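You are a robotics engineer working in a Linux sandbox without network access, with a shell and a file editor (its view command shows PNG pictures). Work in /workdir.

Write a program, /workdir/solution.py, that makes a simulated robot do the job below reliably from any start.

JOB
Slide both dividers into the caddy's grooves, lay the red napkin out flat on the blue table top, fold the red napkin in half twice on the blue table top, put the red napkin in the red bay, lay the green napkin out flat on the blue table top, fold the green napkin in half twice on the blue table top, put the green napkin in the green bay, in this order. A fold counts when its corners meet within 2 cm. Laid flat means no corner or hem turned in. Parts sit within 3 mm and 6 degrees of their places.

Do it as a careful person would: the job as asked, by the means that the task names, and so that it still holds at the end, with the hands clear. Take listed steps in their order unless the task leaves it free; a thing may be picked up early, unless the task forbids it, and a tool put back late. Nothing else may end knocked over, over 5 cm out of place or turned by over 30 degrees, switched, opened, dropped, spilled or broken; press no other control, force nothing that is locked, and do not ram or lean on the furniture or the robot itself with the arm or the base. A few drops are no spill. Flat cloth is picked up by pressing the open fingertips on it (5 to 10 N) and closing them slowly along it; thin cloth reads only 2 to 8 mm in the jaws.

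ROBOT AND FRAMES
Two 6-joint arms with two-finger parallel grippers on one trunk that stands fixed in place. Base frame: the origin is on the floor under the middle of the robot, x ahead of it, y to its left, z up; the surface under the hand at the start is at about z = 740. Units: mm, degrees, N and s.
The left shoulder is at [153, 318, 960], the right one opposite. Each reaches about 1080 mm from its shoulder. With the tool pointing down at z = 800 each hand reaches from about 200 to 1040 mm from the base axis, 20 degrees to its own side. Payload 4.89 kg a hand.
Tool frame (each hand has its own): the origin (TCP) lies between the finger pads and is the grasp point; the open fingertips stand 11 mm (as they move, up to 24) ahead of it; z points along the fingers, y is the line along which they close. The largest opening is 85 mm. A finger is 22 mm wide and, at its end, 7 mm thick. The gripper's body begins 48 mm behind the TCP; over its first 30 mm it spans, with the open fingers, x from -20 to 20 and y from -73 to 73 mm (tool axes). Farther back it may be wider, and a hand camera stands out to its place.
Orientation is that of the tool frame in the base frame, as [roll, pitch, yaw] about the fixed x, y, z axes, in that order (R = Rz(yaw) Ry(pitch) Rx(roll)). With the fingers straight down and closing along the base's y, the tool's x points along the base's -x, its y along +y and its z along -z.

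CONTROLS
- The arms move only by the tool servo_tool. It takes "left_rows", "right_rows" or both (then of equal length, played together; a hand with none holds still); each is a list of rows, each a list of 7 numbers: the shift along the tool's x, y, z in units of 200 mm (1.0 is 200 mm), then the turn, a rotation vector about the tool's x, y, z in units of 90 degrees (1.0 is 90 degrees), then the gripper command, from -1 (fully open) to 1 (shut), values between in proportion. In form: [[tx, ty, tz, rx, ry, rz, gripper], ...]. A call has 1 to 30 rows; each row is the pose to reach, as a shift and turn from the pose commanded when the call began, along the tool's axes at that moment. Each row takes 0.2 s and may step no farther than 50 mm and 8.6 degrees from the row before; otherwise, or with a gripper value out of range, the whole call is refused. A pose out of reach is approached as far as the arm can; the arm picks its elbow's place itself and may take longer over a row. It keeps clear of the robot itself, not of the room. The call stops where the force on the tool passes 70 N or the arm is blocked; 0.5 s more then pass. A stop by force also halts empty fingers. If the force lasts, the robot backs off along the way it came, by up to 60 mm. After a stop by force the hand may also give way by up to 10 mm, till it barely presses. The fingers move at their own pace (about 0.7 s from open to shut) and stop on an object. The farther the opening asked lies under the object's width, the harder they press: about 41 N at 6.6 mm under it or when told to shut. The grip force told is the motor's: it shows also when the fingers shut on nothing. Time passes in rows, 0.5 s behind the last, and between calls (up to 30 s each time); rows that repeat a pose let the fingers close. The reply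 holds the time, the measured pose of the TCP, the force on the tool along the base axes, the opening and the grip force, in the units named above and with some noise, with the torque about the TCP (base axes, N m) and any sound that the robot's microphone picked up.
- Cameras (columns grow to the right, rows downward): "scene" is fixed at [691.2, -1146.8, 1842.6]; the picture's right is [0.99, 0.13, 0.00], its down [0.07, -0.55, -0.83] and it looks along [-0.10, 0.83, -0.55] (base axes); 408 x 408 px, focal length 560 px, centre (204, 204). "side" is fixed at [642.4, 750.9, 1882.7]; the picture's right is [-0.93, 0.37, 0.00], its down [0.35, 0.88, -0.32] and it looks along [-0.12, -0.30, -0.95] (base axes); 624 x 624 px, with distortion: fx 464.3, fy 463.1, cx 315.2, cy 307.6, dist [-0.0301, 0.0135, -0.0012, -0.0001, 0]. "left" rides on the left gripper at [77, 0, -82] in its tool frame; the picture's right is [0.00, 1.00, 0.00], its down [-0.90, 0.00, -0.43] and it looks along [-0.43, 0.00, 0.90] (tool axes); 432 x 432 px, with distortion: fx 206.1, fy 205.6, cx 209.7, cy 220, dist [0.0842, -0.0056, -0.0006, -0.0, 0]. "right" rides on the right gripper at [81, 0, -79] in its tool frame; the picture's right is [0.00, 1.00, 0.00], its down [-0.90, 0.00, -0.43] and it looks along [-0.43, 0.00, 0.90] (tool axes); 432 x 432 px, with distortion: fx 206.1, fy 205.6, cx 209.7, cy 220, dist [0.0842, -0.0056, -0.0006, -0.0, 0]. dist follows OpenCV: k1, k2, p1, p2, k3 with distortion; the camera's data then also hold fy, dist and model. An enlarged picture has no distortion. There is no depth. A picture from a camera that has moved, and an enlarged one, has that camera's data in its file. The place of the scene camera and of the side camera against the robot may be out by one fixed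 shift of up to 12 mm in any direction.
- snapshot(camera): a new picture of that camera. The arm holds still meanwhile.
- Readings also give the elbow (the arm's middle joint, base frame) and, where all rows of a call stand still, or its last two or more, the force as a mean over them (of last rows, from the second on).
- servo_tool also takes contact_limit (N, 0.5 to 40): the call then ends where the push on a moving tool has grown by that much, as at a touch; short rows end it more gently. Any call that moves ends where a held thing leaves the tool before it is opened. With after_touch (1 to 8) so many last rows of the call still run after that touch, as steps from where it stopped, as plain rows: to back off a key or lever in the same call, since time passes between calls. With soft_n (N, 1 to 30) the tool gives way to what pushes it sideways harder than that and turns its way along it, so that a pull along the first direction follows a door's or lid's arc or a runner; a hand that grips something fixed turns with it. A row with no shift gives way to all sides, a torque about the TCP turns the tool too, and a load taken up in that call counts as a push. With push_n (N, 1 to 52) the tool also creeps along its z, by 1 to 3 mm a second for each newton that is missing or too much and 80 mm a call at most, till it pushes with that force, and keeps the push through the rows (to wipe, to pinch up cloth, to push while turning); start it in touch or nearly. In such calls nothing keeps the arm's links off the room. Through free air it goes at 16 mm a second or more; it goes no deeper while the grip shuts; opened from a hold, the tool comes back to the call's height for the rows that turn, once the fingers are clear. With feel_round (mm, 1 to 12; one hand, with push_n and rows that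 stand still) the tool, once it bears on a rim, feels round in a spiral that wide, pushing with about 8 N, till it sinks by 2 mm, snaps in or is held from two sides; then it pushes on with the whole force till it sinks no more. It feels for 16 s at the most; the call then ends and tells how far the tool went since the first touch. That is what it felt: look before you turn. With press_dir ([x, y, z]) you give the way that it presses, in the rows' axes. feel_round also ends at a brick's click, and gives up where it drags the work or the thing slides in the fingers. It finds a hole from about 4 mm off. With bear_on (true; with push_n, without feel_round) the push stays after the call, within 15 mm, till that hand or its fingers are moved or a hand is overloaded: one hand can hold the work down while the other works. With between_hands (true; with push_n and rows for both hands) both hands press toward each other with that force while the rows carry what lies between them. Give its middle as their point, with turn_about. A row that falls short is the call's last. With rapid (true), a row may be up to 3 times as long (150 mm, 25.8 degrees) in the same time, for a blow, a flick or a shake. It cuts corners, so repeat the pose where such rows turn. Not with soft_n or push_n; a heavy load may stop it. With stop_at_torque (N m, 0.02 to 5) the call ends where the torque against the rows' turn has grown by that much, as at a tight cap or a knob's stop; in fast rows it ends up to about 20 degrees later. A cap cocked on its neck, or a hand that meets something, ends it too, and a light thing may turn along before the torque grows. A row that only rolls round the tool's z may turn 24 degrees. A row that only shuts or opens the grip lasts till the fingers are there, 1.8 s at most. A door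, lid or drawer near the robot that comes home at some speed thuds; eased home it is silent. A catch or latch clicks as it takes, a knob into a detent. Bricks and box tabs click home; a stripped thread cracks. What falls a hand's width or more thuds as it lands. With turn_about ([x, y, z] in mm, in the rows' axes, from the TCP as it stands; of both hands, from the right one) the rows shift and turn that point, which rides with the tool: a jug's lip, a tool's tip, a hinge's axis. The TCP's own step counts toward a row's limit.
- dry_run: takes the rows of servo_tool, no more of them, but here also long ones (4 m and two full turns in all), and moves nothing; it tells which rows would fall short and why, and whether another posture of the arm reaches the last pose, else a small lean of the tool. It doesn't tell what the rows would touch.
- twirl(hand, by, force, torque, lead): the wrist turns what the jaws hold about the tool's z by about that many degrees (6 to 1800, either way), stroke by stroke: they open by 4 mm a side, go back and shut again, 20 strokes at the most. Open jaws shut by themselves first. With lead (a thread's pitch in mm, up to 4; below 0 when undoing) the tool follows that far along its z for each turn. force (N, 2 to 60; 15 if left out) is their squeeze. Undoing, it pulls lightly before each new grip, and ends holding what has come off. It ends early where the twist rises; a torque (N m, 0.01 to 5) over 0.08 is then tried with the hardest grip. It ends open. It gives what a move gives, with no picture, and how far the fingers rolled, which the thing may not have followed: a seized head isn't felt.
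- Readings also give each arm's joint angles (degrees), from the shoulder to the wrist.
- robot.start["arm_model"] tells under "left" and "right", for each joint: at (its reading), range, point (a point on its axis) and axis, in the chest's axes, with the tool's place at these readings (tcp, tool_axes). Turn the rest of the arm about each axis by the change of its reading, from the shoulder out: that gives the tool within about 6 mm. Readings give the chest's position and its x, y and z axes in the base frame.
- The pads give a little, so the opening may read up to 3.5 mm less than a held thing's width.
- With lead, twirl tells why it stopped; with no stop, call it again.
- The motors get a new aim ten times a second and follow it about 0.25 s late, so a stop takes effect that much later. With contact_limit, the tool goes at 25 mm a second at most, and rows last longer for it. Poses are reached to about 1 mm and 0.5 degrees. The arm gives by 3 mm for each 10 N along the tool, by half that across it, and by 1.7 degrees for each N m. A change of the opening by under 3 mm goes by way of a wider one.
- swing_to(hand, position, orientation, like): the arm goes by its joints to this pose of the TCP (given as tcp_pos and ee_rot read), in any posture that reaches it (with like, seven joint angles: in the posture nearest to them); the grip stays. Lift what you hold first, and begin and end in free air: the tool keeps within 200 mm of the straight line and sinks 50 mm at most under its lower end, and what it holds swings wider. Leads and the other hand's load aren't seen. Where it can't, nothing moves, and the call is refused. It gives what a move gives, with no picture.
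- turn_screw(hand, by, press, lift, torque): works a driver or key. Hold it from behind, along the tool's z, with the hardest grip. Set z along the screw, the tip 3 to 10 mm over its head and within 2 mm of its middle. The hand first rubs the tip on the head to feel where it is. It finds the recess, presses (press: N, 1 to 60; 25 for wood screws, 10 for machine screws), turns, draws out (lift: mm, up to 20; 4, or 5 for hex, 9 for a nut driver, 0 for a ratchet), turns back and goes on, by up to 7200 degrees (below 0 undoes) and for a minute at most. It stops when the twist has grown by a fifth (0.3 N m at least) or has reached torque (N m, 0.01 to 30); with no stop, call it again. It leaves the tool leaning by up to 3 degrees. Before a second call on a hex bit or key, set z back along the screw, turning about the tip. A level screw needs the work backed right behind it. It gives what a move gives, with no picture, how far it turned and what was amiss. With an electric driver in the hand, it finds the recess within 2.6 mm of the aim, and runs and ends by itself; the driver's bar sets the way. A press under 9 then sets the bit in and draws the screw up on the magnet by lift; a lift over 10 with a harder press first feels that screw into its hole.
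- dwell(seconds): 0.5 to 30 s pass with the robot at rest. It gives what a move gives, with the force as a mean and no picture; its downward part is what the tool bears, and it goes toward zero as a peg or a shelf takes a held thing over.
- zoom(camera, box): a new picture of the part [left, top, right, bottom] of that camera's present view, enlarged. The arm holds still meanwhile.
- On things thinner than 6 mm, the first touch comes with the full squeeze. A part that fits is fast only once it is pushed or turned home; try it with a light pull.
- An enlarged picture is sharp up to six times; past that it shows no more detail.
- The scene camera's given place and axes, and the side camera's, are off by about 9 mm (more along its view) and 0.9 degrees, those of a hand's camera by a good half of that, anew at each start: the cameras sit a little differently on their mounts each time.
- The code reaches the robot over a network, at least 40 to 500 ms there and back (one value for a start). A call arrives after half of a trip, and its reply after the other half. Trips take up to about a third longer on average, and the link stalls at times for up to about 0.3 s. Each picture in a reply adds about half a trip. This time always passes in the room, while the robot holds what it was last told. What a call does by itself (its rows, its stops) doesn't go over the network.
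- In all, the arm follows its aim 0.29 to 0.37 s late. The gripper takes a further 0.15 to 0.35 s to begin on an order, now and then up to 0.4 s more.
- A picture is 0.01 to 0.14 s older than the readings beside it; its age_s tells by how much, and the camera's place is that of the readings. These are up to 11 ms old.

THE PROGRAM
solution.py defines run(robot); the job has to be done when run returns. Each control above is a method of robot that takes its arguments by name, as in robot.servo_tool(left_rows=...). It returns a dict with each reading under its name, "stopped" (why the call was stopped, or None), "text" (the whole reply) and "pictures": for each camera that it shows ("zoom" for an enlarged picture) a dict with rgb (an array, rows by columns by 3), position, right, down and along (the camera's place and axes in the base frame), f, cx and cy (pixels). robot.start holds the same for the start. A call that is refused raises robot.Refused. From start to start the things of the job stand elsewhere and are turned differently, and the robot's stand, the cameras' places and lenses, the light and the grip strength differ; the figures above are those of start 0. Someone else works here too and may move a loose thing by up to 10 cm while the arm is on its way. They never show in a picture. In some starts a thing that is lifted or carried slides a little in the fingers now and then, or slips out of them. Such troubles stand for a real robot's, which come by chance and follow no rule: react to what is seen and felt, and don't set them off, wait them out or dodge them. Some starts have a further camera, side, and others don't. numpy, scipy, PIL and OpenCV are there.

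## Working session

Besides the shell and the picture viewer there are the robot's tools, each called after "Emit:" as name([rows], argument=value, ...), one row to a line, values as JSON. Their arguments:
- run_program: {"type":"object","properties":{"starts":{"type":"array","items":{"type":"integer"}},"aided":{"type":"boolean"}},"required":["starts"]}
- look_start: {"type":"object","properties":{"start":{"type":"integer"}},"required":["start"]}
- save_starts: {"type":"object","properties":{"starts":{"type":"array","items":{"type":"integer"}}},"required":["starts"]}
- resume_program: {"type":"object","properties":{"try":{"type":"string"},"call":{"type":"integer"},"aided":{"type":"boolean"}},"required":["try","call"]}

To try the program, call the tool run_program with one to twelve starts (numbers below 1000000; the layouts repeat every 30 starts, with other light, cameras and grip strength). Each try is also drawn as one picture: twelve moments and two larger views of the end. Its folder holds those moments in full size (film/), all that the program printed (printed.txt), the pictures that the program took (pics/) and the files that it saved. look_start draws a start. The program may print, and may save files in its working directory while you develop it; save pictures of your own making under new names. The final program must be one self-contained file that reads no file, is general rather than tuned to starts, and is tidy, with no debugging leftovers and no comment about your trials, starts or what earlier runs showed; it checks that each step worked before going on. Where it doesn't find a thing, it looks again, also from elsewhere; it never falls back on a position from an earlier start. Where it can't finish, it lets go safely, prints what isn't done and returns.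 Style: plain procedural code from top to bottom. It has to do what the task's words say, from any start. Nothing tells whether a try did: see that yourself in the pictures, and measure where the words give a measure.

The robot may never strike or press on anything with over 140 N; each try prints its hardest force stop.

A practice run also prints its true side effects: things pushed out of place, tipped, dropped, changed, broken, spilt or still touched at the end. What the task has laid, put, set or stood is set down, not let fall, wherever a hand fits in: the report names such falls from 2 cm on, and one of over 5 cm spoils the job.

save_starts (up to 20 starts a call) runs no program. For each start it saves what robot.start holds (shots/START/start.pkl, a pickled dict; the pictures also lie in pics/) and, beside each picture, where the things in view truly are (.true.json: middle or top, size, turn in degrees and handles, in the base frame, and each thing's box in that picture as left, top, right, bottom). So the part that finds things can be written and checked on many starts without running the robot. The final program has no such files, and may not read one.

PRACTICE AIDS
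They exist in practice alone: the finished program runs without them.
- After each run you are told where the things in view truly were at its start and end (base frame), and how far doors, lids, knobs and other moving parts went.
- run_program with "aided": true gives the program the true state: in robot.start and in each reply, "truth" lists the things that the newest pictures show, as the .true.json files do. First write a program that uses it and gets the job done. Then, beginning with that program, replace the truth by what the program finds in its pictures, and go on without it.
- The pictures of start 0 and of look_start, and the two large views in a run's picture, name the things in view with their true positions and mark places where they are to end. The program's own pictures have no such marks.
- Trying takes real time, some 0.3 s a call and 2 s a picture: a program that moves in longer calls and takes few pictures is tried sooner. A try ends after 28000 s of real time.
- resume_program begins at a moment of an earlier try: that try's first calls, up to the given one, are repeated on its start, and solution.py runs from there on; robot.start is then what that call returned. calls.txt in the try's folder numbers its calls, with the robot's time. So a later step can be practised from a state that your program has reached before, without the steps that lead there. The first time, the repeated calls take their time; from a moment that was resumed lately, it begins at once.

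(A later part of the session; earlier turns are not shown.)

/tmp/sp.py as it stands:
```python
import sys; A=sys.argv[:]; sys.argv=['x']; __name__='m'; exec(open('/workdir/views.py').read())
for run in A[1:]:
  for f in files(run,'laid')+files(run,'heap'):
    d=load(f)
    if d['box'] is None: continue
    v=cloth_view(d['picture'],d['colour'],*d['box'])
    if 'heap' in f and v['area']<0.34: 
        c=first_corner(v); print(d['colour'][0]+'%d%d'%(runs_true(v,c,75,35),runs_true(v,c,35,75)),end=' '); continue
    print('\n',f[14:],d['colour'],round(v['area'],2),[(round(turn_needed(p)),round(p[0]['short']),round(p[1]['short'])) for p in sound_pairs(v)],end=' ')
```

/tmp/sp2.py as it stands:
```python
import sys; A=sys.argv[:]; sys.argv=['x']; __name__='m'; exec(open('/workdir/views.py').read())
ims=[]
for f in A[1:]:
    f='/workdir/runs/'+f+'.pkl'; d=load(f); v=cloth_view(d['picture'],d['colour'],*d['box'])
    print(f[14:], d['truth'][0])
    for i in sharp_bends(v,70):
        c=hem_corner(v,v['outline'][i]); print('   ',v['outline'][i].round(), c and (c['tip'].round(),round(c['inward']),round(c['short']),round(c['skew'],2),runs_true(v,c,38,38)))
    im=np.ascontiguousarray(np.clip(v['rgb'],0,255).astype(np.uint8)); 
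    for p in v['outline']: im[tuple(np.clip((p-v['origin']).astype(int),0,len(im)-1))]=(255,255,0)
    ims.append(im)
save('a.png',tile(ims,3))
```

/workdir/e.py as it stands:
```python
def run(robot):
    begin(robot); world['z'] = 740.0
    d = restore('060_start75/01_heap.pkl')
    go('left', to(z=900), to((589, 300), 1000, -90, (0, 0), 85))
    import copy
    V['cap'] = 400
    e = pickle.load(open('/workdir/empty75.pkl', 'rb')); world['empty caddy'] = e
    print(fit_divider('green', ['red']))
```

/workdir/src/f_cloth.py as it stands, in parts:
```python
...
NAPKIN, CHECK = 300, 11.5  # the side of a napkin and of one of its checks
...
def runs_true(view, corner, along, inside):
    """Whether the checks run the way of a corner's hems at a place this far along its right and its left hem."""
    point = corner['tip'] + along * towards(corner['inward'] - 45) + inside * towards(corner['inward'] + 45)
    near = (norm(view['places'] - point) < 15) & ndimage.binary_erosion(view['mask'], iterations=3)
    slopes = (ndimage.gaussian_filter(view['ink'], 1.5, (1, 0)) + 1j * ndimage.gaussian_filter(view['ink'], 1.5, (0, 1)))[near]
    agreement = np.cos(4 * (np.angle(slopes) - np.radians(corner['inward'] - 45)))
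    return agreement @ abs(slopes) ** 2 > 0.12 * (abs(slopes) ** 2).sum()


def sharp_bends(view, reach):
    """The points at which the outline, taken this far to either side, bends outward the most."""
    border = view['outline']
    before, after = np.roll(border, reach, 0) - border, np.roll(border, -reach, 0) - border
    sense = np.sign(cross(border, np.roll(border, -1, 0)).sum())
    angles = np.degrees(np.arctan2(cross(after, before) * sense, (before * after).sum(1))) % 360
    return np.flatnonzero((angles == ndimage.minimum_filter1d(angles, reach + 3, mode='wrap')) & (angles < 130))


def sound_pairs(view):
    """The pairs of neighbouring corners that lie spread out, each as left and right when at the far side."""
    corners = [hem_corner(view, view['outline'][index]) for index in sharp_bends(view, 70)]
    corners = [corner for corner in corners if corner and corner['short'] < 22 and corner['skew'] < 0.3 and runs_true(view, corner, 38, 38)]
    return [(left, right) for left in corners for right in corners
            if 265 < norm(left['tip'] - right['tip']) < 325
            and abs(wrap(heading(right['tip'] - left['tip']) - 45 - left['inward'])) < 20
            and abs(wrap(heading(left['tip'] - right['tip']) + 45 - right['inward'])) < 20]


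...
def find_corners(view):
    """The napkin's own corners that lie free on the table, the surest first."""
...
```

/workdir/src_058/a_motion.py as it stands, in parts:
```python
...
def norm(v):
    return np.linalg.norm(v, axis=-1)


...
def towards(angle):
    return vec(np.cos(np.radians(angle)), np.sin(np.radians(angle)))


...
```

```bash
cd /workdir && python3 - <<'EOF'
s=open('src/f_cloth.py').read()
a=s.index("    point = corner['tip'] + along * towards(corner['inward'] - 45) + inside"); b=s.index("def sharp_bends")
s=s[:a]+'''    hems = towards(corner['inward'] - 45), towards(corner['inward'] + 45)
    offsets = view['places'][view['mask']] - (corner['tip'] + along * hems[0] + inside * hems[1])
    weights = np.exp(-(norm(offsets) / 10) ** 2 / 2) + 1e-12
    ink = view['ink'][view['mask']] - np.average(view['ink'][view['mask']], weights=weights)
    waves = [np.average(ink * np.exp(1j * np.pi / CHECK * offsets @ hem), weights=weights) for hem in hems]
    view['share'] = 2 * norm(np.abs(waves)) ** 2 / np.average(ink ** 2, weights=weights)
    return 2 * norm(np.abs(waves)) ** 2 > 0.5 * np.average(ink ** 2, weights=weights)


'''+s[b:]
s=s.replace('''and runs_true(view, corner, 38, 38)]
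''','''and runs_true(view, corner, 38, 38)]
    for sharp in find_corners(view):
        for corner in corners:
            if sharp['score'] > 0.75 and norm(sharp['tip'] - corner['tip']) < 16:
                corner.update(tip=sharp['tip'], short=0)
''')
s=s.replace("corner['skew'] < 0.3","corner['skew'] < 0.33")
open('src/f_cloth.py','w').write(s)
EOF
sed -i "s/runs_true(v,c,38,38)))/runs_true(v,c,38,38),round(v['share'],2)))/" /tmp/sp2.py; python3 /tmp/sp2.py 060_start72/04_laid 050_start50/04_laid 058_start60/04_laid 050_start56/04_laid 060_start74/07_laid 060_start82/07_laid 060_start77/04_laid
sed -i "s/print(d\['colour'\]\[0\]+'%d%d'%(runs_true(v,c,75,35),runs_true(v,c,35,75)),end=' ')/print(d['colour'][0],*[(runs_true(v,c,*k),round(v['share'],2))[1] for k in ((75,35),(35,75),(30,60))],end=' | ')/" /tmp/sp.py; python3 /tmp/sp.py 060 058
```

```text
060_start72/04_laid.pkl [[707, 203, 741], [707, 508, 741], [407, 516, 741], [407, 214, 741]]
    [408. 215.] (array([403., 218.]), 42, 4, np.float64(0.06), np.True_, np.float64(0.79))
    [708. 204.] (array([710., 207.]), 134, 1, np.float64(0.03), np.True_, np.float64(0.76))
    [706. 508.] (array([713., 511.]), -137, 7, np.float64(0.01), np.True_, np.float64(0.79))
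    [407. 515.] (array([408., 515.]), -46, 1, np.float64(0.07), np.True_, np.float64(0.78))
050_start50/04_laid.pkl [[686, 247, 741], [696, 507, 744], [392, 520, 741], [418, 247, 758]]
    [418. 219.] (array([390., 213.]), 46, 24, np.float64(0.0), np.True_, np.float64(0.76))
    [685. 247.] (array([673., 238.]), 138, 5, np.float64(0.35), np.False_, np.float64(0.48))
    [696. 509.] (array([701., 511.]), -139, 5, np.float64(0.04), np.True_, np.float64(0.8))
    [392. 520.] (array([395., 523.]), -48, 2, np.float64(0.06), np.True_, np.float64(0.78))
058_start60/04_laid.pkl [[701, 221, 741], [690, 505, 741], [396, 518, 741], [401, 219, 746]]
    [401. 218.] (array([401., 215.]), 47, 2, np.float64(0.02), np.True_, np.float64(0.77))
    [700. 224.] (array([701., 226.]), 139, 1, np.float64(0.03), np.True_, np.float64(0.56))
    [691. 516.] (array([703., 515.]), -137, 11, np.float64(0.01), np.True_, np.float64(0.75))
    [396. 518.] (array([399., 519.]), -47, 1, np.float64(0.12), np.True_, np.float64(0.74))
050_start56/04_laid.pkl [[692, 220, 743], [689, 513, 741], [386, 506, 741], [399, 209, 741]]
    [400. 209.] (array([399., 207.]), 47, 2, np.float64(0.04), np.True_, np.float64(0.77))
    [693. 221.] (array([702., 212.]), 137, 13, np.float64(0.04), np.True_, np.float64(0.58))
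    [688. 512.] (array([694., 515.]), -136, 7, np.float64(0.03), np.True_, np.float64(0.76))
    [386. 505.] (array([389., 509.]), -46, 2, np.float64(0.08), np.True_, np.float64(0.74))
060_start74/07_laid.pkl [[683, 234, 741], [695, 492, 741], [401, 489, 741], [486, 212, 754]]
    [489. 198.] (array([472., 192.]), 61, 15, np.float64(0.04), np.True_, np.float64(0.81))
    [687. 254.] (array([700., 259.]), 148, 10, np.float64(0.2), np.False_, np.float64(0.1))
    [695. 489.] (array([718., 485.]), -156, 23, np.float64(0.24), np.False_, np.float64(0.09))
    [403. 489.] (array([403., 489.]), -38, 0, np.float64(0.01), np.True_, np.float64(0.78))
060_start82/07_laid.pkl [[669, 212, 741], [671, 482, 741], [388, 450, 741], [482, 246, 741]]
    [467. 206.] (array([462., 209.]), 54, 2, np.float64(0.34), np.True_, np.float64(0.57))
    [707. 231.] (array([722., 219.]), 152, 18, np.float64(0.57), np.False_, np.float64(0.29))
    [674. 493.] (array([688., 499.]), -141, 15, np.float64(0.19), np.True_, np.float64(0.55))
    [391. 449.] (array([390., 452.]), -31, 2, np.float64(0.0), np.True_, np.float64(0.6))
060_start77/04_laid.pkl [[708, 219, 743], [691, 506, 741], [468, 563, 744], [626, 435, 743]]
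    [704. 217.] None
    [688. 507.] (array([670., 513.]), -127, 5, np.float64(0.5), np.True_, np.float64(0.71))
    [466. 559.] None

 060_start72/04_laid.pkl red 1.04 [(180, 0, 0), (93, 0, 0), (0, 0, 0), (-89, 0, 0)] 
 060_start73/07_laid.pkl green 0.82 [(164, 0, 0), (-93, 0, 0)] 
 060_start74/07_laid.pkl green 0.82 [(167, 15, 0)] 
 060_start76/04_laid.pkl red 0.56 [] 
 060_start77/04_laid.pkl red 0.5 [] 
 060_start80/07_laid.pkl green 0.82 [(167, 0, 0)] 
 060_start81/07_laid.pkl green 0.88 [(176, 0, 0), (0, 7, 0), (-92, 0, 7)] 
 060_start82/07_laid.pkl green 0.78 [(-99, 0, 15)] r 0.05 0.27 0.59 | g 0.29 0.2 0.2 | r 0.05 0.25 0.57 | g 0.25 0.18 0.19 | r 0.04 0.27 0.6 | g 0.28 0.19 0.17 | r 0.05 0.27 0.58 | g 0.26 0.18 0.2 | r 0.05 0.25 0.56 | g 0.25 0.18 0.19 | r 0.05 0.29 0.6 | g 0.27 0.19 0.18 | r 0.05 0.24 0.57 | g 0.29 0.19 0.17 | r 0.05 0.27 0.57 | g 0.24 0.17 0.16 | r 0.06 0.3 0.59 | g 0.27 0.18 0.2 | r 0.04 0.24 0.58 | g 0.28 0.18 0.17 | r 0.05 0.25 0.54 | g 0.24 0.17 0.18 | r 0.05 0.24 0.57 | g 0.24 0.16 0.17 | 
 058_start60/04_laid.pkl red 1.02 [(179, 0, 0), (89, 0, 0), (0, 11, 0), (-89, 0, 11)] 
 058_start60/07_laid.pkl red 0.98 [(-169, 0, 3), (94, 0, 0), (3, 6, 0), (-88, 3, 6)] 
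 058_start60/10_laid.pkl red 1.04 [(179, 0, 0), (89, 0, 0), (0, 11, 0), (-90, 0, 11)] 
 058_start61/04_laid.pkl red 1.04 [(177, 0, 0), (88, 0, 0), (-1, 0, 0), (-92, 0, 0)] 
 058_start61/15_laid.pkl red 1.03 [(179, 10, 2), (88, 0, 10), (-2, 0, 0), (-91, 2, 0)] 
 058_start63/05_laid.pkl red 1.02 [(179, 0, 0), (88, 0, 0), (0, 14, 0), (-90, 0, 14)] 
 058_start63/08_laid.pkl red 0.75 [(3, 14, 0)] 
 058_start64/05_laid.pkl red 1.0 [(-180, 0, 0), (-90, 0, 0)] 
 058_start64/08_laid.pkl red 1.03 [(-180, 0, 0), (90, 7, 0), (0, 0, 7), (-88, 0, 0)] 
 058_start66/04_laid.pkl red 1.02 [(178, 0, 0), (87, 0, 0), (-2, 0, 0), (-90, 0, 0)] 
 058_start67/04_laid.pkl red 1.02 [(177, 0, 0), (87, 0, 0), (-1, 12, 0), (-93, 0, 12)] 
 058_start67/13_laid.pkl red 1.03 [(-178, 0, 0), (92, 0, 0), (3, 13, 0), (-89, 0, 13)] 
 058_start68/04_laid.pkl red 1.03 [(-179, 20, 0), (92, 0, 20), (1, 0, 0), (-89, 0, 0)] 
 058_start69/05_laid.pkl red 1.01 [(177, 21, 0), (89, 0, 21), (-2, 0, 0), (-92, 0, 0)] 
 058_start70/05_laid.pkl red 1.0 [(3, 11, 1), (-88, 0, 11)] 
 058_start70/10_laid.pkl red 0.96 [(-5, 8, 0)] 
 058_start70/13_laid.pkl red 1.0 [(180, 0, 0), (91, 9, 0), (2, 7, 9), (-90, 0, 7)] r 0.05 0.27 0.56 | r 0.04 0.24 0.56 | r 0.04 0.25 0.57 | g 0.24 0.16 0.18 | r 0.05 0.27 0.57 | r 0.04 0.25 0.57 | r 0.05 0.23 0.53 | r 0.03 0.23 0.56 | r 0.05 0.22 0.53 | r 0.05 0.27 0.59 | r 0.04 0.21 0.54 | r 0.04 0.22 0.54 | r 0.05 0.26 0.58 | g 0.3 0.2 0.19 | 
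```

```bash
cd /workdir; ls; wc -l src/*.py e.py e058.py; cat mk.sh; cat e058.py; cat src/dev.py
```

```text
brief.py
corners.py
dv.py
e.py
e034.py
e058.py
e_fold.py
kin.py
last.py
last.sh
lib0.py
lib1.py
mk.sh
mock.py
mont.py
off.py
per0.py
pics
runs
seq.py
shots
solution.py
src
src_033
src_045
src_046
src_048
src_049
src_052
src_058
st.py
start0
t1.py
tab.py
v
views.py
  178 src/a_motion.py
   80 src/b_camera.py
  149 src/c_caddy.py
   58 src/d_table.py
   75 src/dev.py
  279 src/e_divider.py
  181 src/f_cloth.py
  137 src/g_handle.py
  283 src/h_napkin.py
  116 src/i_fold.py
    8 e.py
   20 e058.py
 1564 total
#!/bin/bash
cat src/[a-z]_*.py src/dev.py e.py > solution.py; python3 -m pyflakes solution.py 2>/dev/null; python3 -c "import ast;ast.parse(open('/workdir/solution.py').read())"
T3 = ((770,330,260),(770,330,228),(725,330,197),(500,335,150),(450,340,100),(400,345,20),(385,345,6))
T1 = ((770,330,260),(770,330,228),(660,332,192),(655,335,120),(600,340,70),(560,345,20),(545,345,6))
def run(robot):
    begin(robot); n = run_number(); V['cap'] = 950; V['tries'] = 1; V['lays'] = 3
    ok = find_bearings(); trace('bearings', ok, world['caddy'], world['table'].tolist())
    try:
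        home = []
        for c in SIDE:
            ok = fit_divider(c, home); trace('fitted', c, ok); home += [c] * ok
        for k, colour in enumerate(SIDE):
            V['colour'] = colour
            V['tri'] = T1 if (n + k) % 3 == 2 else T3; V['T'] = 1 if V['tri'] is T1 else 3
            V['draw'] = (70, 110)[n % 2] if k else (0, 60)[n // 3 % 2]
            V['smooth'] = (50, 58)[(n + k) % 2]; V['lowest'] = ((12, 7, 3), (8, 4, 2))[n // 6 % 2]
            log('VARIANT', V)
            view = lay_flat(colour)
            view = view and fold_once(colour, view)
            view = view and turn_over(colour, view)
            if not (view and stow(colour, view)) and not k: dump(colour)
    except Timeout: print('cap')
import time, pickle, os, re
T0 = time.time()
V = {}
_play = play
class Timeout(Exception): pass
def play(paths, **options):
    if world['reply']['clock'] > V.get('cap', 1e9): raise Timeout()
    r = _play(paths, **options)
    if r and 'as was asked' not in r:
        log('   STOP', round(world['reply']['clock'], 1), r, '|', ' | '.join(l for l in world['reply']['text'].split('\n') if 'reach' in l or 'stops so far' in l)[:300])
    return r
_photo = photo
PICS = []
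def photo(hand, points=None):
    p = _photo(hand, points)
    PICS.append(p); return p
def begin(robot):
    world['robot'] = robot; world['reply'] = robot.start
    if 'left_tcp_pos' not in world['reply']: world['reply'] = robot.dwell(seconds=0.5)
    for h in HANDS:
        take_stock(h)
        if aim[h][6] < 12: aim[h][6] = 0
        note_camera(h, robot.start['pictures'].get(h) or robot.snapshot(camera=h)['pictures'][h])
_log = open('log.txt', 'w')
def log(*a): print(*a, file=_log, flush=True)
np.set_printoptions(precision=1, suppress=True, linewidth=200, legacy='1.25')
def things(name): return [t for t in world['reply'].get('truth', []) if t['name'] == name]
def nap():
    t = things(V.get('colour', 'red') + ' napkin')
    return (np.array(t[0]['own_corners']).astype(int).tolist(), t[0]['lies_open'], t[0]['top_z']) if t else None
def trace(tag, *a):
    log(round(world['reply']['clock']), f'[{round(time.time()-T0)}]', tag, *[np.round(v, 2) if isinstance(v, (float, np.ndarray)) else v for v in a])
    if tag in ('divider', 'probe'): log('      truth', [(t['centre'], t['yaw'], t.get('tilt')) for t in things('divider')])
    if tag in ('carried', 'shut'): log('      ', nap())
SHOWN = []
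def show(tag, view):
    world['reply'] = world['robot'].dwell(seconds=0.5)
    SHOWN.append(tag); name = f'{len(SHOWN):02d}_{tag}'
    pickle.dump(dict(picture=PICS[-1], colour=V.get('colour'), truth=nap(), world={k: v for k, v in world.items() if k not in ('robot', 'reply', 'empty caddy')}, box=view and (view['origin'], view['places'][-1, -1]), aim=dict(aim)), open(name + '.pkl', 'wb'))
    trace('VIEW ' + name, view and round(view['area'], 2), view and [(c['tip'].round().tolist(), round(c['inward']), round(c['score'], 2)) for c in find_corners(view)]); log('      ', nap())
def restore(path):
    d = pickle.load(open('/workdir/runs/' + path, 'rb')); world.update(d['world']); V['colour'] = d['colour']; return d
def run_number(): return int(re.findall(r'start(\d+)', os.getcwd())[-1])
def peek(tag, centre, size=110, hand='left'):
    show(tag, look(hand, V['colour'], centre, size, aim[hand][3])); print(tag, nap())
def spread_of():
    t = nap()
    if not t: return None
    c = np.array(t[0], float); d = norm(c[:, None] - c[None])
    return np.sort(d[np.triu_indices(4, 1)]).round().tolist(), t[1], t[2]
def state(tag): log('STATE', round(world['reply']['clock']), tag, *((nap()[0], spread_of()[0][-1], nap()[2]) if nap() else ()), [reading(h, 'gripper_width') for h in HANDS if aim[h][6] < 5])
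SNAPS = []
def snap(tag, hands=HANDS):
    for h in hands:
        p = _photo(h, [aim[h][:3] + vec(i, j, k) for i in (-35, 35) for j in (-35, 35) for k in (-5, 45)])
        SNAPS.append(tag); cv2.imwrite(f'snap{len(SNAPS):02d}_{tag}_{h[0]}.png', p['rgb'][..., ::-1])
def dump(colour):
    put_down(); view = find_napkin(colour)
    if view and pinch({'left': spot(view['middle'], 0)}, 60):
        go('left', to(z=1090), to(bay_middle(world['caddy'], colour)[:2]), to(z=790), to(opening=30), to(), to(z=950))
def scene(tag, cams=('scene', 'side'), size=150, at=None):
    t = nap()
    if not t and at is None: return
    c = vec(at) if at is not None else (np.array(t[0], float).mean(0) + aim['left'][:3]) / 2
    for cam in cams:
        if cam not in world.setdefault('fixed', {}):
            try: world['fixed'][cam] = camera_data(world['robot'].snapshot(camera=cam)['pictures'][cam])
            except Exception: world['fixed'][cam] = None
        p = world['fixed'][cam]
        if p is None: continue
        u = project(p, c); half = size * p['f'] / norm(c - p['position']); u = np.clip(u, half, len(p['rgb']) - half)
        shot = world['robot'].zoom(camera=cam, box=[int(v) for v in vec(u - half, u + half)])['pictures']['zoom']
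        im = np.ascontiguousarray(shot['rgb'][..., ::-1])
        for i, q in enumerate(t[0] if t else ()): cv2.putText(im, str(i), tuple(int(k) for k in project(camera_data(shot), vec(q)) + (4, 4)), 0, 0.5, (255, 255, 0), 1)
        SNAPS.append(tag); cv2.imwrite(f'snap{len(SNAPS):02d}_{tag}_{cam}.png', im)
```

```bash
cd /workdir; cat src/h_napkin.py
```

```text
# ---------------------------------------------------------------- laying a napkin out

LANE = 365  # the napkins are laid out along this line, clear of the caddy


def find_napkin(colour):
    """Find a napkin on the table and look at it closely. Returns the view, or None."""
    for attempt in range(3):
        view = survey(attempt)
        view = view and cloth_view(view['picture'], colour, *world['table'], 2.0)
        if view:
            low, high = view['outline'].min(0), view['outline'].max(0)
            view = look('left', colour, (low + high) / 2, (high - low).max() + 80)
        if view:
            return view
    return None


def corner_spot(hand, corner, inset):
    """A pinch across a corner's diagonal in which the inner finger stays this far from the tip."""
    point = corner['tip'] + inset * towards(corner['inward'])
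    yaw = corner['inward'] + (90 if hand == 'left' else -90)
    return spot(point, wrist_yaw(hand, point, yaw), -towards(corner['inward']))


def far_end(view, origin):
    """The corner of the napkin that is farthest from a point, with the lengths of its hems that lie free."""
    tip = view['outline'][np.argmax(norm(view['outline'] - origin))]
    for corner in find_corners(view):
        if norm(corner['tip'] - tip) < 25 and corner['score'] > 0.75:
            return dict(corner, hems=hem_lengths(view, corner))
    near = view['mask'] & (norm(view['places'] - tip) < 60)
    return dict(tip=tip, inward=heading(view['places'][near].mean(0) - tip), hems=vec(0, 0))


def first_corner(view):
    """The surest corner that lies free, or else the heap's most outlying point."""
    for corner in find_corners(view):
        if corner['score'] > 0.84:
            return dict(corner, hems=hem_lengths(view, corner))
    return far_end(view, view['middle'])


def draw_out(colour, corner):
    """Draw a corner out from under the folds of the heap. Returns it where it lies then, or None."""
    inward = towards(corner['inward'])
    start = corner['tip'] + 30 * inward
    end = np.clip(start - V.get('draw', 70) * inward, world['table'][0] + (70, 330), world['table'][1] - 70)
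    yaw = wrist_yaw('left', start, corner['inward'] + 90)
    shove(spot(start, yaw), [spot(end, yaw)], 4)
    view = look('left', colour, end + 60 * inward, 320)
    show('drawn', view)
    corners = [other for other in find_corners(view) if norm(other['tip'] - end + 30 * inward) < 25] if view else []
    return dict(corners[0], hems=hem_lengths(view, corners[0])) if corners else None


def first_hold(corner):
    """Where to take a corner: how far along its right and its left hem, and how much the fingers turn from its diagonal."""
    right, left = corner['hems']
    if V.get('grab'):
        return V.pop('grab')
    if right > 95:
        return 58, 18, -45
    if left > 95:
        return 16, 52, 45
    return (62, 22, 0) if right > 50 else (40, 40, 0)


def find_tail(colour, corner):
    """Trail the napkin from one corner after another until it lies at full length. Returns its far end, or None."""
    for attempt in range(3):
        along, inside, twist = first_hold(corner)
        length = norm(vec(NAPKIN - along, NAPKIN - inside)) - 21
        point = corner['tip'] + along * towards(corner['inward'] - 45) + inside * towards(corner['inward'] + 45)
        yaw = wrist_yaw('left', point, corner['inward'] + 90 + twist)
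        trace('note', f'g{along}/{inside}/{twist}')
        if not pinch({'left': spot(point, yaw)}, 36, 2) or not trail('left', length, twist):
            return None
        view = look('right', colour, (500, 290), 360, 45)
        show('kite', view)
        if not view:
            return None
        corner = far_end(view, aim['left'][:2])
        found = norm(corner['tip'] - aim['left'][:2])
        trace('note', 'L%d' % found, corner['hems'].round())
        if found > length - 35 or attempt == 2:
            return dict(corner, gap=np.clip(found, 230, length) - 66, twist=twist)
        park('right')
        set_free('left', twist)
    return None


def find_apex(colour, tail):
    """Take the tail too and lay the napkin down as a triangle. Returns the corner at its top, or None."""
    z, half = world['z'], tail['gap'] / 2
    if not pinch({'right': corner_spot('right', tail, 76)}, 52):
        return None
    if not carry({'left': [to(by=(-15, -25, 100)), to((760, 310 + half), z + 260, tail['twist']), to((760, 330 + half))],
                  'right': [to(z=z + 100), to((760, 330 - half), z + 260, 0)]}, 35):
        return None
    for x, y, height in ((770, 330, 260), (770, 330, 228), (725, 330, 197), (500, 335, 150), (450, 340, 100), (400, 345, 20), (385, 345, 6)):
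        if not carry({'left': [to((x, y + half), z + height)], 'right': [to((x, y - half), z + height)]}, 30):
            return None
    go('left', to(opening=30), to(by=(0, 0, 60)))
    view = look('left', colour, (505, 380), 360)
    show('triangle', view)
    if not view:
        return None
    top = view['outline'][np.argmax(view['outline'][:, 0])]
    apexes = [corner for corner in find_corners(view) if corner['score'] > 0.7 and corner['tip'][0] > top[0] - 35]
    apexes = sorted(apexes, key=lambda apex: -apex['tip'][int(tail['twist'] > 0)]) + [hem_corner(view, top)]
    apexes = [apex for apex in apexes if apex and 190 < norm(apex['tip'] - aim['right'][:2]) < 310]
    trace('apexes', apexes)
    return apexes[0] if apexes else None


def lay_out(gap):
    """Lift the napkin by two corners, hang it before the table's edge and draw it over that onto the table."""
    z, edge = world['z'], world['table'][0][0]
    between = aim['left'][:2] - aim['right'][:2]
    halfway = aim['right'][:2] + np.clip(norm(between), 180, gap - 6) * towards((heading(between) + 90) / 2)
    if not carry({'left': [to(halfway, z + 125), to((400, LANE + gap / 2), z + 320, -45)],
                  'right': [to(z=z + 125), to((400, LANE - gap / 2), z + 320, 45)]}, 35):
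        return False
    way = (-45, 320, -25), (-40, 130, -25), (50, 90, -20), (265, 60, 0), (320, 33, 0), (320, 6, 0)
    if not carry({hand: [to((edge + ahead, LANE + side * gap / 2), z + height, lean=(lean, 0)) for ahead, height, lean in way]
                  for hand, side in (('left', 1), ('right', -1))}, 30):
        return False
    smooth_out({'left': towards(45), 'right': towards(-45)}, 58, 10)
    return True


def spread_out(colour, view):
    """Starting from one free corner, get hold of the opposite one, then of one beside that, and lay the napkin out."""
    corner = first_corner(view)
    if corner['hems'].max() > 0 and not runs_true(view, corner, 75, 35) and not runs_true(view, corner, 35, 75):
        corner = draw_out(colour, corner)
    tail = corner and find_tail(colour, corner)
    apex = tail and find_apex(colour, tail)
    return bool(apex) and pinch({'left': corner_spot('left', apex, 67)}, 42) and lay_out(196)


def turn_needed(pair):
    return wrap(90 - heading(pair[0]['tip'] - pair[1]['tip']))


def lay_again(colour, view, pair):
    """Slide the spread napkin round until a pair of its corners lies at the far side, and lay it out anew by these."""
    far = vec(world['table'][0][0] + 365, LANE)
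    for _ in range(4):
        turn, hem = turn_needed(pair), (pair[0]['tip'] + pair[1]['tip']) / 2
        trace('note', 'T%d' % turn)
        if abs(turn) < 15 and norm(hem - far) < 30:
            spots = {hand: corner_spot(hand, corner, 67) for hand, corner in zip(HANDS, pair)}
            move({hand: [to(point + (0, 30 if hand == 'left' else -30), world['z'] + 200, yaw)] for hand, (point, yaw, _) in spots.items()})
            return pinch(spots, 42) and lay_out(202)
        goal = far + norm(view['middle'] - hem) * towards(heading(view['middle'] - hem) + turn)
        yaw = wrist_middle('left', goal) - turn / 2
        way = [spot(goal + (0, 20), yaw), spot(goal + (0, 20), yaw + turn), spot(goal, yaw + turn)]
        shove(spot(view['middle'], yaw), way, 84)
        view = look('left', colour, far - (150, 0), 440)
        show('turned', view)
        pair = view and min(sound_pairs(view), key=lambda other: abs(turn_needed(other)), default=None)
        if not pair:
            break
    return False


def uncurl(corner, lowest):
    """Take a corner that stands up and bend its crease the other way. Returns whether there was such a corner."""
    z, inward = world['z'], towards(corner['inward'])
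    hinge = corner['tip'] + max(corner['short'], 12) * inward
    yaw = wrist_yaw('left', hinge, corner['inward'] - 90)
    go('left', to(hinge + 8 * inward, z + 70, yaw, (0, 0), 44), to(z=z + 35))
    settle('left', within=0.7)
    go('left', to(z=z + 3 - tip_rise(44)), step=8)
    go('left', to(hinge + inward, z + 3, opening=0), to(), to(), to(), step=2)
    caught = holds_cloth('left')
    trace('uncurl', '%s^%s' % (reading('left', 'gripper_width'), lowest))
    if caught:
        arc = [to(hinge + ahead * inward, z + height) for ahead, height in ((20, 32), (45, 42), (75, 25))]
        go('left', *arc, to(hinge + 85 * inward, z + lowest), to(), *arc[::-1], to(opening=24), to(), to(hinge - 15 * inward), step=10)
    go('left', to(z=z + 60))
    return caught


def iron_out(corner):
    """Hold the cloth with one fingertip and stroke a corner that is turned up outward with the other."""
    inward = towards(corner['inward'])
    point = corner['tip'] + (30 + 2 * corner['short']) * inward
    place = spot(point, wrist_yaw('left', point, corner['inward'] - 90), -inward)
    if hover({'left': place}, 4):
        openings = np.arange(4, min(32 + 2 * corner['short'], 85), 3)
        go('left', *finger_path(place, [4], 1.5), step=4)
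        go('left', *[dict(waypoint, lean=V.get('iron', 2) * -inward) for waypoint in finger_path(place, openings, 1)], to(), to())
        go('left', to(by=(0, 0, 40), lean=(0, 0)), step=15)
    trace('note', 'I')


def stroke_down(corner, height):
    """Come down on a corner that is turned under while moving inward, so that its tip falls outward."""
    z, inward = world['z'], towards(corner['inward'])
    top = corner['tip'] + (corner['short'] + 4) * inward
    go('left', to(top - 12 * inward, z + 70, wrist_yaw('left', top, corner['inward']), (0, 0), 6), to(z=z + height + 8))
    settle('left', within=0.7)
    go('left', to(top, z + height), to(top + 18 * inward, z + 0.75 * height), to(top + 40 * inward, z - 1), step=3)
    go('left', to(top + 5 * inward), to(by=(0, 0, 40)), step=8)
    trace('note', 'S')


def hem_height(view, corner):
    """How high the two hems lie just behind a corner that ends short."""
    go('left', to(by=vec(90 * towards(corner['inward'] + 90), 0)))
    pictures = view['picture'], photo('left', square(corner['tip'] + 30 * towards(corner['inward']), 140, world['z']))
    show('side', view)
    along, inside = np.mgrid[0:24, 3:12].reshape(2, -1, 1)
    return np.mean([height_of(pictures, corner['tip'] + (along + 1.6 * corner['short']) * towards(corner['inward'] + turn)
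                              + inside * towards(corner['inward'] - turn)) for turn in (-45, 45)])


def mend_corner(colour, corner, tries):
    """Look at a corner of the spread napkin from above and turn it out if need be. Returns it as it lies then, or None."""
    near, inward, strokes = corner['tip'], corner['inward'], 0
    for attempt in range(tries + 1):
        view = look('left', colour, near + 46 * towards(inward), 240, wrist_yaw('left', near, inward))
        corner = view and hem_corner(view, near)
        show('corner', view); trace('corner', corner)
        if not corner or not 7 < corner['short'] < 42 or attempt == tries:
            break
        height = hem_height(view, corner)
        trace('note', 'h%.1f' % height)
        if height > 4.9:
            stroke_down(corner, height + 3)
        elif strokes:
            uncurl(corner, (8, 4, 2)[min(strokes - 1, 2)])
        else:
            iron_out(corner)
        strokes += height <= 4.9
    return corner


def is_box(view, axis, sizes, over, under):
    """Whether the napkin's outline fills a box of about these sizes."""
    view['box'] = box = fit_box(view, axis)
    trace('box', box, view['area'] * NAPKIN ** 2 / np.prod(box[2]))
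    fits = ((box[2] < vec(sizes) + over) & (box[2] > vec(sizes) - under)).all()
    return fits and view['area'] * NAPKIN ** 2 > 0.93 * np.prod(box[2])


def box_corners(view, *turns):
    """Corners of the box round a spread napkin, by the headings that lead inward from them."""
    middle, axis, sizes = view['box']
    return [dict(tip=middle - norm(sizes) / 2 * towards(axis + turn), inward=axis + turn) for turn in turns]


def is_smooth(view):
    """Whether the napkin lies open in the lane as a square without ridges."""
    square = is_box(view, 0, (NAPKIN, NAPKIN), 15, 12) and view['area'] > 0.96
    trace('note', 'r%d' % ((rumple(view) > 0.15).sum() / 100))
    middle, axis, _ = view['box']
    return square and (rumple(view) > 0.15).sum() < 4500 and abs(axis) < 15 and norm(middle - (540, LANE)) < 55


def lay_flat(colour):
    """Lay a napkin out flat. Returns a view of it, or None."""
    for attempt in range(V.get('tries', 12)):
        view = find_napkin(colour)
        show('heap' if not view or view['area'] < 0.7 else 'laid', view)
        if not view:
            return None
        if is_smooth(view):
            corners = [mend_corner(colour, corner, 3) for corner in box_corners(view, -45, 45, 135, -135)]
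            view = look('left', colour, view['box'][0], 400)
            show('flat', view)
            if not view:
                continue
            if is_smooth(view) and all(corner and corner['short'] < 11.5 for corner in corners):
                return view
        pair = min(sound_pairs(view), default=None,
                   key=lambda other: abs(turn_needed(other)) * (-1) ** attempt / 30 - max(8, other[0]['short'], other[1]['short']))
        if not (lay_again(colour, view, pair) if pair else spread_out(colour, view)):
            put_down()
    return None
```

```bash
cd /workdir; cat src/g_handle.py src/i_fold.py
```

```text
# ---------------------------------------------------------------- handling cloth

def spot(point, yaw, slide=(0, 0)):
    """Where a pinch ends. With slide, one finger stays at the point and the other opens that way."""
    return vec(point), yaw, vec(slide)


def finger_path(place, openings, depth):
    """Waypoints that keep the fingertips this deep under the cloth's face while the opening changes."""
    point, yaw, slide = place
    return [to(point + slide * opening / 2, world['z'] + 1 - depth - tip_rise(opening), yaw, (0, 0), opening)
            for opening in openings]


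def holds_cloth(*hands, least=0.5):
    return all(reading(hand, 'gripper_width') > least for hand in hands)


def hover(spots, opening, height=70):
    """Bring the open fingertips just over their spots. Returns whether they got there."""
    if move({hand: finger_path(place, [opening], -height) + finger_path(place, [opening], -10)
             for hand, place in spots.items()}):
        return False
    settle(*spots, within=1.0)
    return True


def press(spots, opening):
    """Press the fingertips on the cloth. Returns the depth at which each hand presses with about 7 N."""
    move({hand: finger_path(place, [opening], 2.5) for hand, place in spots.items()}, step=4.5)
    return {hand: 2.5 + np.clip((7 - reading(hand, 'force')[2]) / 2.5, -4, 2) for hand in spots}


def sweep(spots, opening, end):
    """Press the open fingertips on the cloth and close them along it. Returns why they stopped."""
    depth = press(spots, opening)
    openings = np.linspace(opening, end, int((opening - end) / 5) + 1)
    stopped = move({hand: finger_path(place, openings, depth[hand]) for hand, place in spots.items()})
    trace('shut', {hand: (round(depth[hand], 1), reading(hand, 'force')[2], reading(hand, 'gripper_width'), reading(hand, 'grip_force')) for hand in spots})
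    return stopped


def tighten(hands, stopped=None):
    """Shut again the hands whose grip has not come to its full force."""
    for _ in range(2):
        loose = [hand for hand in hands if stopped or reading(hand, 'grip_force') < 15]
        if loose:
            stopped = go_all(loose, to(opening=4), to(opening=0), to(), to())
            trace('again', {hand: (reading(hand, 'gripper_width'), reading(hand, 'grip_force')) for hand in loose})


def pinch(spots, opening, tries=3):
    """Pinch the cloth up at a spot for each hand. Returns whether every hand has cloth."""
    for height in (70, 20, 20)[:tries]:
        if not hover(spots, opening, height):
            return False
        tighten(spots, sweep(spots, opening, 0))
        spots = {hand: place for hand, place in spots.items() if not holds_cloth(hand, least=1.0)}
        if not spots:
            return True
        go_all(spots, to(opening=opening), to(by=(0, 0, 20)))
        opening += 6
    return False


def shove(start, way, opening):
    """Press on cloth with the fingertips and slide it from one spot through others. Returns whether that went well."""
    if not hover({'left': start}, opening):
        return False
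    depth = press({'left': start}, opening)['left']
    go('left', *finger_path(start, [opening], depth))
    stopped = go('left', *[finger_path(place, [opening], depth)[0] for place in way], to(), step=14)
    go('left', to(by=(0, 0, 15)), step=15)
    go('left', to(z=world['z'] + 65))
    return not stopped


def carry(ways, step):
    """Move hands that hold cloth. Returns whether they got there and still hold it."""
    stopped = move(ways, step=step)
    trace('carried', {hand: (aim[hand][:3].round().tolist(), reading(hand, 'gripper_width')) for hand in ways})
    return not stopped and holds_cloth(*ways)


def abreast(gap, *poses):
    """Ways for both hands side by side. A pose is the middle, the height, the heading from right to left and a lean."""
    return {hand: [to(vec(middle) + side * gap / 2 * towards(axis), world['z'] + height, axis - 90 - 90 * side, lean or (0, 0))
                   for middle, height, axis, *lean in poses] for hand, side in (('left', 1), ('right', -1))}


def smooth_out(slides, opening, pull=0):
    """Undo a pinch: open the fingers on the table, with the inner one still, so that the cloth is spread again."""
    spots = {hand: spot(aim[hand][:2], aim[hand][3], slide) for hand, slide in slides.items()}
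    move({hand: finger_path(place, [0], 1.5) for hand, place in spots.items()}, step=3)
    move({hand: finger_path(place, np.repeat(np.arange(6, opening + 1, 6), 2), 2) for hand, place in spots.items()})
    if pull:
        go_all(slides, to(by=(pull, 0, 0)), step=6)
    go_all(slides, to(by=(0, 0, 12)), to(by=(0, 0, 60)), step=15)


def trail(hand, length=390, twist=0):
    """Lift the cloth that one hand holds clear of the table and draw it out along it. Returns whether it still holds."""
    z = world['z']
    start, bearing, yaw = (vec(410, 240), 44, twist - 45) if hand == 'left' else (vec(760, 240), 152, 62)
    clear = vec(max(aim[hand][0], 430), np.clip(aim[hand][1], 260, 520))
    lift = [to(z=max(aim[hand][2], z + 160)), to(clear, z + length + 55, lean=(0, 0)), to(start, z + length + 45, yaw), *[to()] * 4]
    lay = [to(start + ahead * towards(bearing), z + height)
           for ahead, height in ((8, length), (length - 10, 40), (length + (44 if hand == 'left' else 0), 6))]
    return carry({hand: lift}, 40) and carry({hand: lay}, 35)


def set_free(hand, twist=0):
    """Set a trailed corner down so that its tip falls ahead of the hand, and undo the pinch."""
    ahead = aim[hand][3] + 90
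    go(hand, to(z=world['z'] + 80), to(aim[hand][:2] - 60 * towards(ahead - twist), world['z'] + 6), step=15)
    smooth_out({hand: towards(ahead)}, 42)


def put_down():
    """Lay whatever cloth the hands hold on the table, let go of it and rise clear."""
    holding = [hand for hand in HANDS if aim[hand][6] < 5 and holds_cloth(hand, least=0.3)]
    lifted = [hand for hand in holding if aim[hand][2] > world['z'] + 25 or not on_table(aim[hand][:2], 60)]
    trace('put down', holding, lifted)
    if lifted and not all(on_table(aim[hand][:2], 60) for hand in holding):
        go_all(HANDS, to(z=world['z'] + 340), to(by=(140, 0, 0), lean=(0, 0)), step=30)
    for hand in HANDS:
        if [hand] != lifted[:1]:
            go(hand, to(opening=40), to(), to(z=max(aim[hand][2], world['z'] + 130)))
            if lifted:
                park(hand)
    if lifted:
        if trail(lifted[0]):
            set_free(lifted[0])
        go(lifted[0], to(opening=40), to(), to(z=max(aim[lifted[0]][2], world['z'] + 130)))
    park('right')


# ---------------------------------------------------------------- folding and stowing

BENCH = 735  # along this line the left hand can lie low beside the table's edge


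def fold_once(colour, view):
    """Pinch the flat napkin up along its middle and lay it over. Returns a view of the strip, or None."""
    left, right = midline(view)
    axis = heading(left - right)
    left, right = left - 14 * towards(axis), right + 14 * towards(axis)
    trace('fold 1 at', left, right)
    if not pinch({'left': spot(left, axis - 180), 'right': spot(right, axis)}, 36):
        return None
    gap, edge = norm(left - right), world['table'][0][0]
    if not carry(abreast(gap, ((left + right) / 2, 165, axis), ((edge - 30, LANE), 165, 90, -25, 0)), 25):
        return None
    state('hang 1')
    if not carry(abreast(gap, ((edge - 20, LANE), 30, 90, -25, 0), ((edge + 15, LANE), 18, 90, -25, 0),
                         ((edge + 185, LANE), 12, 90, -25, 0), ((edge + 205, LANE), 9, 90, -25, 0)), 18):
        return None
    go_all(HANDS, to(opening=20, by=(0, 0, 4)), to(), to(by=(8, 0, 3)), to(by=(25, 0, 2)), to(by=(5, 0, 50)), step=8)
    park('right')
    view = look('left', colour, (480, LANE), 380)
    show('strip', view); state('strip')
    return view if view and is_box(view, 90, (NAPKIN, NAPKIN / 2), 25, 25) else None


def release(hand):
    """Open a leaning hand a little and draw it back along its fingers."""
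    back = -told[hand][1][:, 2]
    go(hand, to(opening=16), to(), to(), to(by=30 * back), step=6)
    go(hand, to(by=40 * back), to(z=world['z'] + 130, lean=(0, 0)))


def turn_over(colour, view):
    """Slide the strip's end over the table's edge, take it there and lay it on the other end. Returns a view of the packet."""
    z, edge, inset = world['z'], world['table'][0][0], V.get('inset2', 58)
    middle, axis, sizes = view['box']
    goal = vec(edge - 7 - V.get('bite2', 20) + NAPKIN / 2 + 3, BENCH + inset - NAPKIN / 4)
    way = [spot(place, -90) for place in ((480, 430), goal + (10, -170), goal + (10, 0), goal)]
    if not shove(spot(middle, axis - 90), way, 84):
        return None
    view = look('left', colour, goal + (20, 0), 360)
    show('along', view); state('along')
    middle, axis, sizes = fit_box(view, 0)
    along, across = towards(axis), towards(axis + 90)
    ahead, aside = (view['outline'] - middle) @ along, (view['outline'] - middle) @ across
    corner = middle + np.median(ahead[(ahead > 0) & (abs(aside - 50) < 15)]) * along + np.median(aside[(aside > 0) & (abs(ahead - 110) < 20)]) * across - 3 * (along + across)
    reach = (corner[0] - edge + 7) / along[0]
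    point = middle + np.median(aside[(aside > 0) & (abs(ahead + 110) < 20)]) * across - 3 * across + ((corner - middle) @ along - reach) * along - inset * across
    trace('turn', corner, point, axis, sizes)
    if not clamp(point):
        return None
    end, lean = corner - (NAPKIN - reach + V.get('short2', 7)) * along - inset * across, V.get('lean2', 35)
    way = [to(point + part * (end - point), z + rise, 90 + 2 * axis * part, (slant, 0))
           for part, rise, slant in ((0.06, 45, 55), (0.2, 90, 35), (0.45, 122, 5), (0.72, 105, -20), (0.92, 58, -lean), (1, V.get('drop', 22), -lean))]
    for k, waypoint in enumerate(way):
        if not carry({'left': [waypoint]}, 15):
            return None
    release('left')
    view = look('left', colour, corner - 75 * (along + across), 260)
    show('packet', view); state('packet')
    return dict(view, corner=corner) if view and is_box(view, 0, (NAPKIN / 2, NAPKIN / 2), 50, 50) else None


def clamp(point):
    """With the hand lying low beside the table, bring one finger up under the packet's corner and shut the other on it."""
    z, lean = world['z'], V.get('clamp lean', 60)
    along, across = vec(towards(lean - 90)), vec(towards(lean))

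    def lower_tip_at(ahead, height, opening):
        x, height = vec(point[0] + ahead, z + height) + tip_rise(opening) * along + opening / 2 * across
        return to((x, point[1]), height, opening=opening)

    if go('left', to(z=z + 170, opening=80), to(point - (50, 0), z + 150, 90, (0, 0)), to(z=z + 80, lean=(lean, 0)),
          lower_tip_at(-70, -45, 80), lower_tip_at(-10, -45, 80)):
        return False
    settle('left', within=1.0)
    stopped = go('left', lower_tip_at(0, -38, 80), lower_tip_at(0, 1, 50), to(), step=6)
    state('lifted')
    tighten(['left'], stopped or go('left', *[lower_tip_at(0, 1, opening) for opening in range(42, -1, -7)], to(), to(), to()))
    state('clamped')
    trace('note', 's%s' % reading('left', 'gripper_width'))
    return holds_cloth('left', least=1.5)


def stow(colour, view):
    """Take the folded napkin by its four corners and lay it in its bay."""
    z, inward, bite = world['z'], towards(0), V.get('bite', 30)
    point, length = vec(world['table'][0][0] - 7, BENCH), NAPKIN / 2 * np.sqrt(2) - bite
    middle, axis, sizes = view['box']
    start, corner = view['corner'] - 85 * towards(axis + 45), point - bite * inward
    way = [spot(start - (50, 0), axis + 45), spot(corner + (150, -20), 180), spot(corner + (125, 0), 180), spot(corner + (85, 0), 180)]
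    if not shove(spot(start, axis + 45), way, 64):
        return False
    state('shoved'); show('edge', look('left', colour, point + 60 * inward, 260))
    if not clamp(point):
        return False
    arc = [to(point + length * (1 - np.cos(np.radians(pitch))) * inward, z + length * np.sin(np.radians(pitch)), lean=(90 - pitch) * inward)
           for pitch in (32, 48, 65)]
    if not carry({'left': [*arc, to(point + length * inward, z + length + 70, lean=(0, 0))]}, 25):
        return False
    state('hang')
    turn = wrap(world['caddy'][3], -90, 180)
    far = bay_middle(world['caddy'], colour)[:2] + 110 * towards(turn - 45)
    lean, drop = V.get('bay lean', 30), V.get('bay drop', 20)
    way = [to(far - back * length * towards(turn - 45), z + 8 + max(height * length, drop), turn + 45, lean * back * towards(turn - 45))
           for back, height in ((0, 1.35), (0, 1.35), (0, 1), (0.19, 0.9), (0.43, 0.7), (0.67, 0.45), (0.86, 0.24), (0.96, 0))]
    if not (carry({'left': [to((far[0], 330)), *way[:2]]}, 30) and carry({'left': way[2:]}, 15)):
        return False
    state('in')
    release('left')
    show('bay', look('left', colour, bay_middle(world['caddy'], colour)[:2], 260)); state('bay')
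    return True
```

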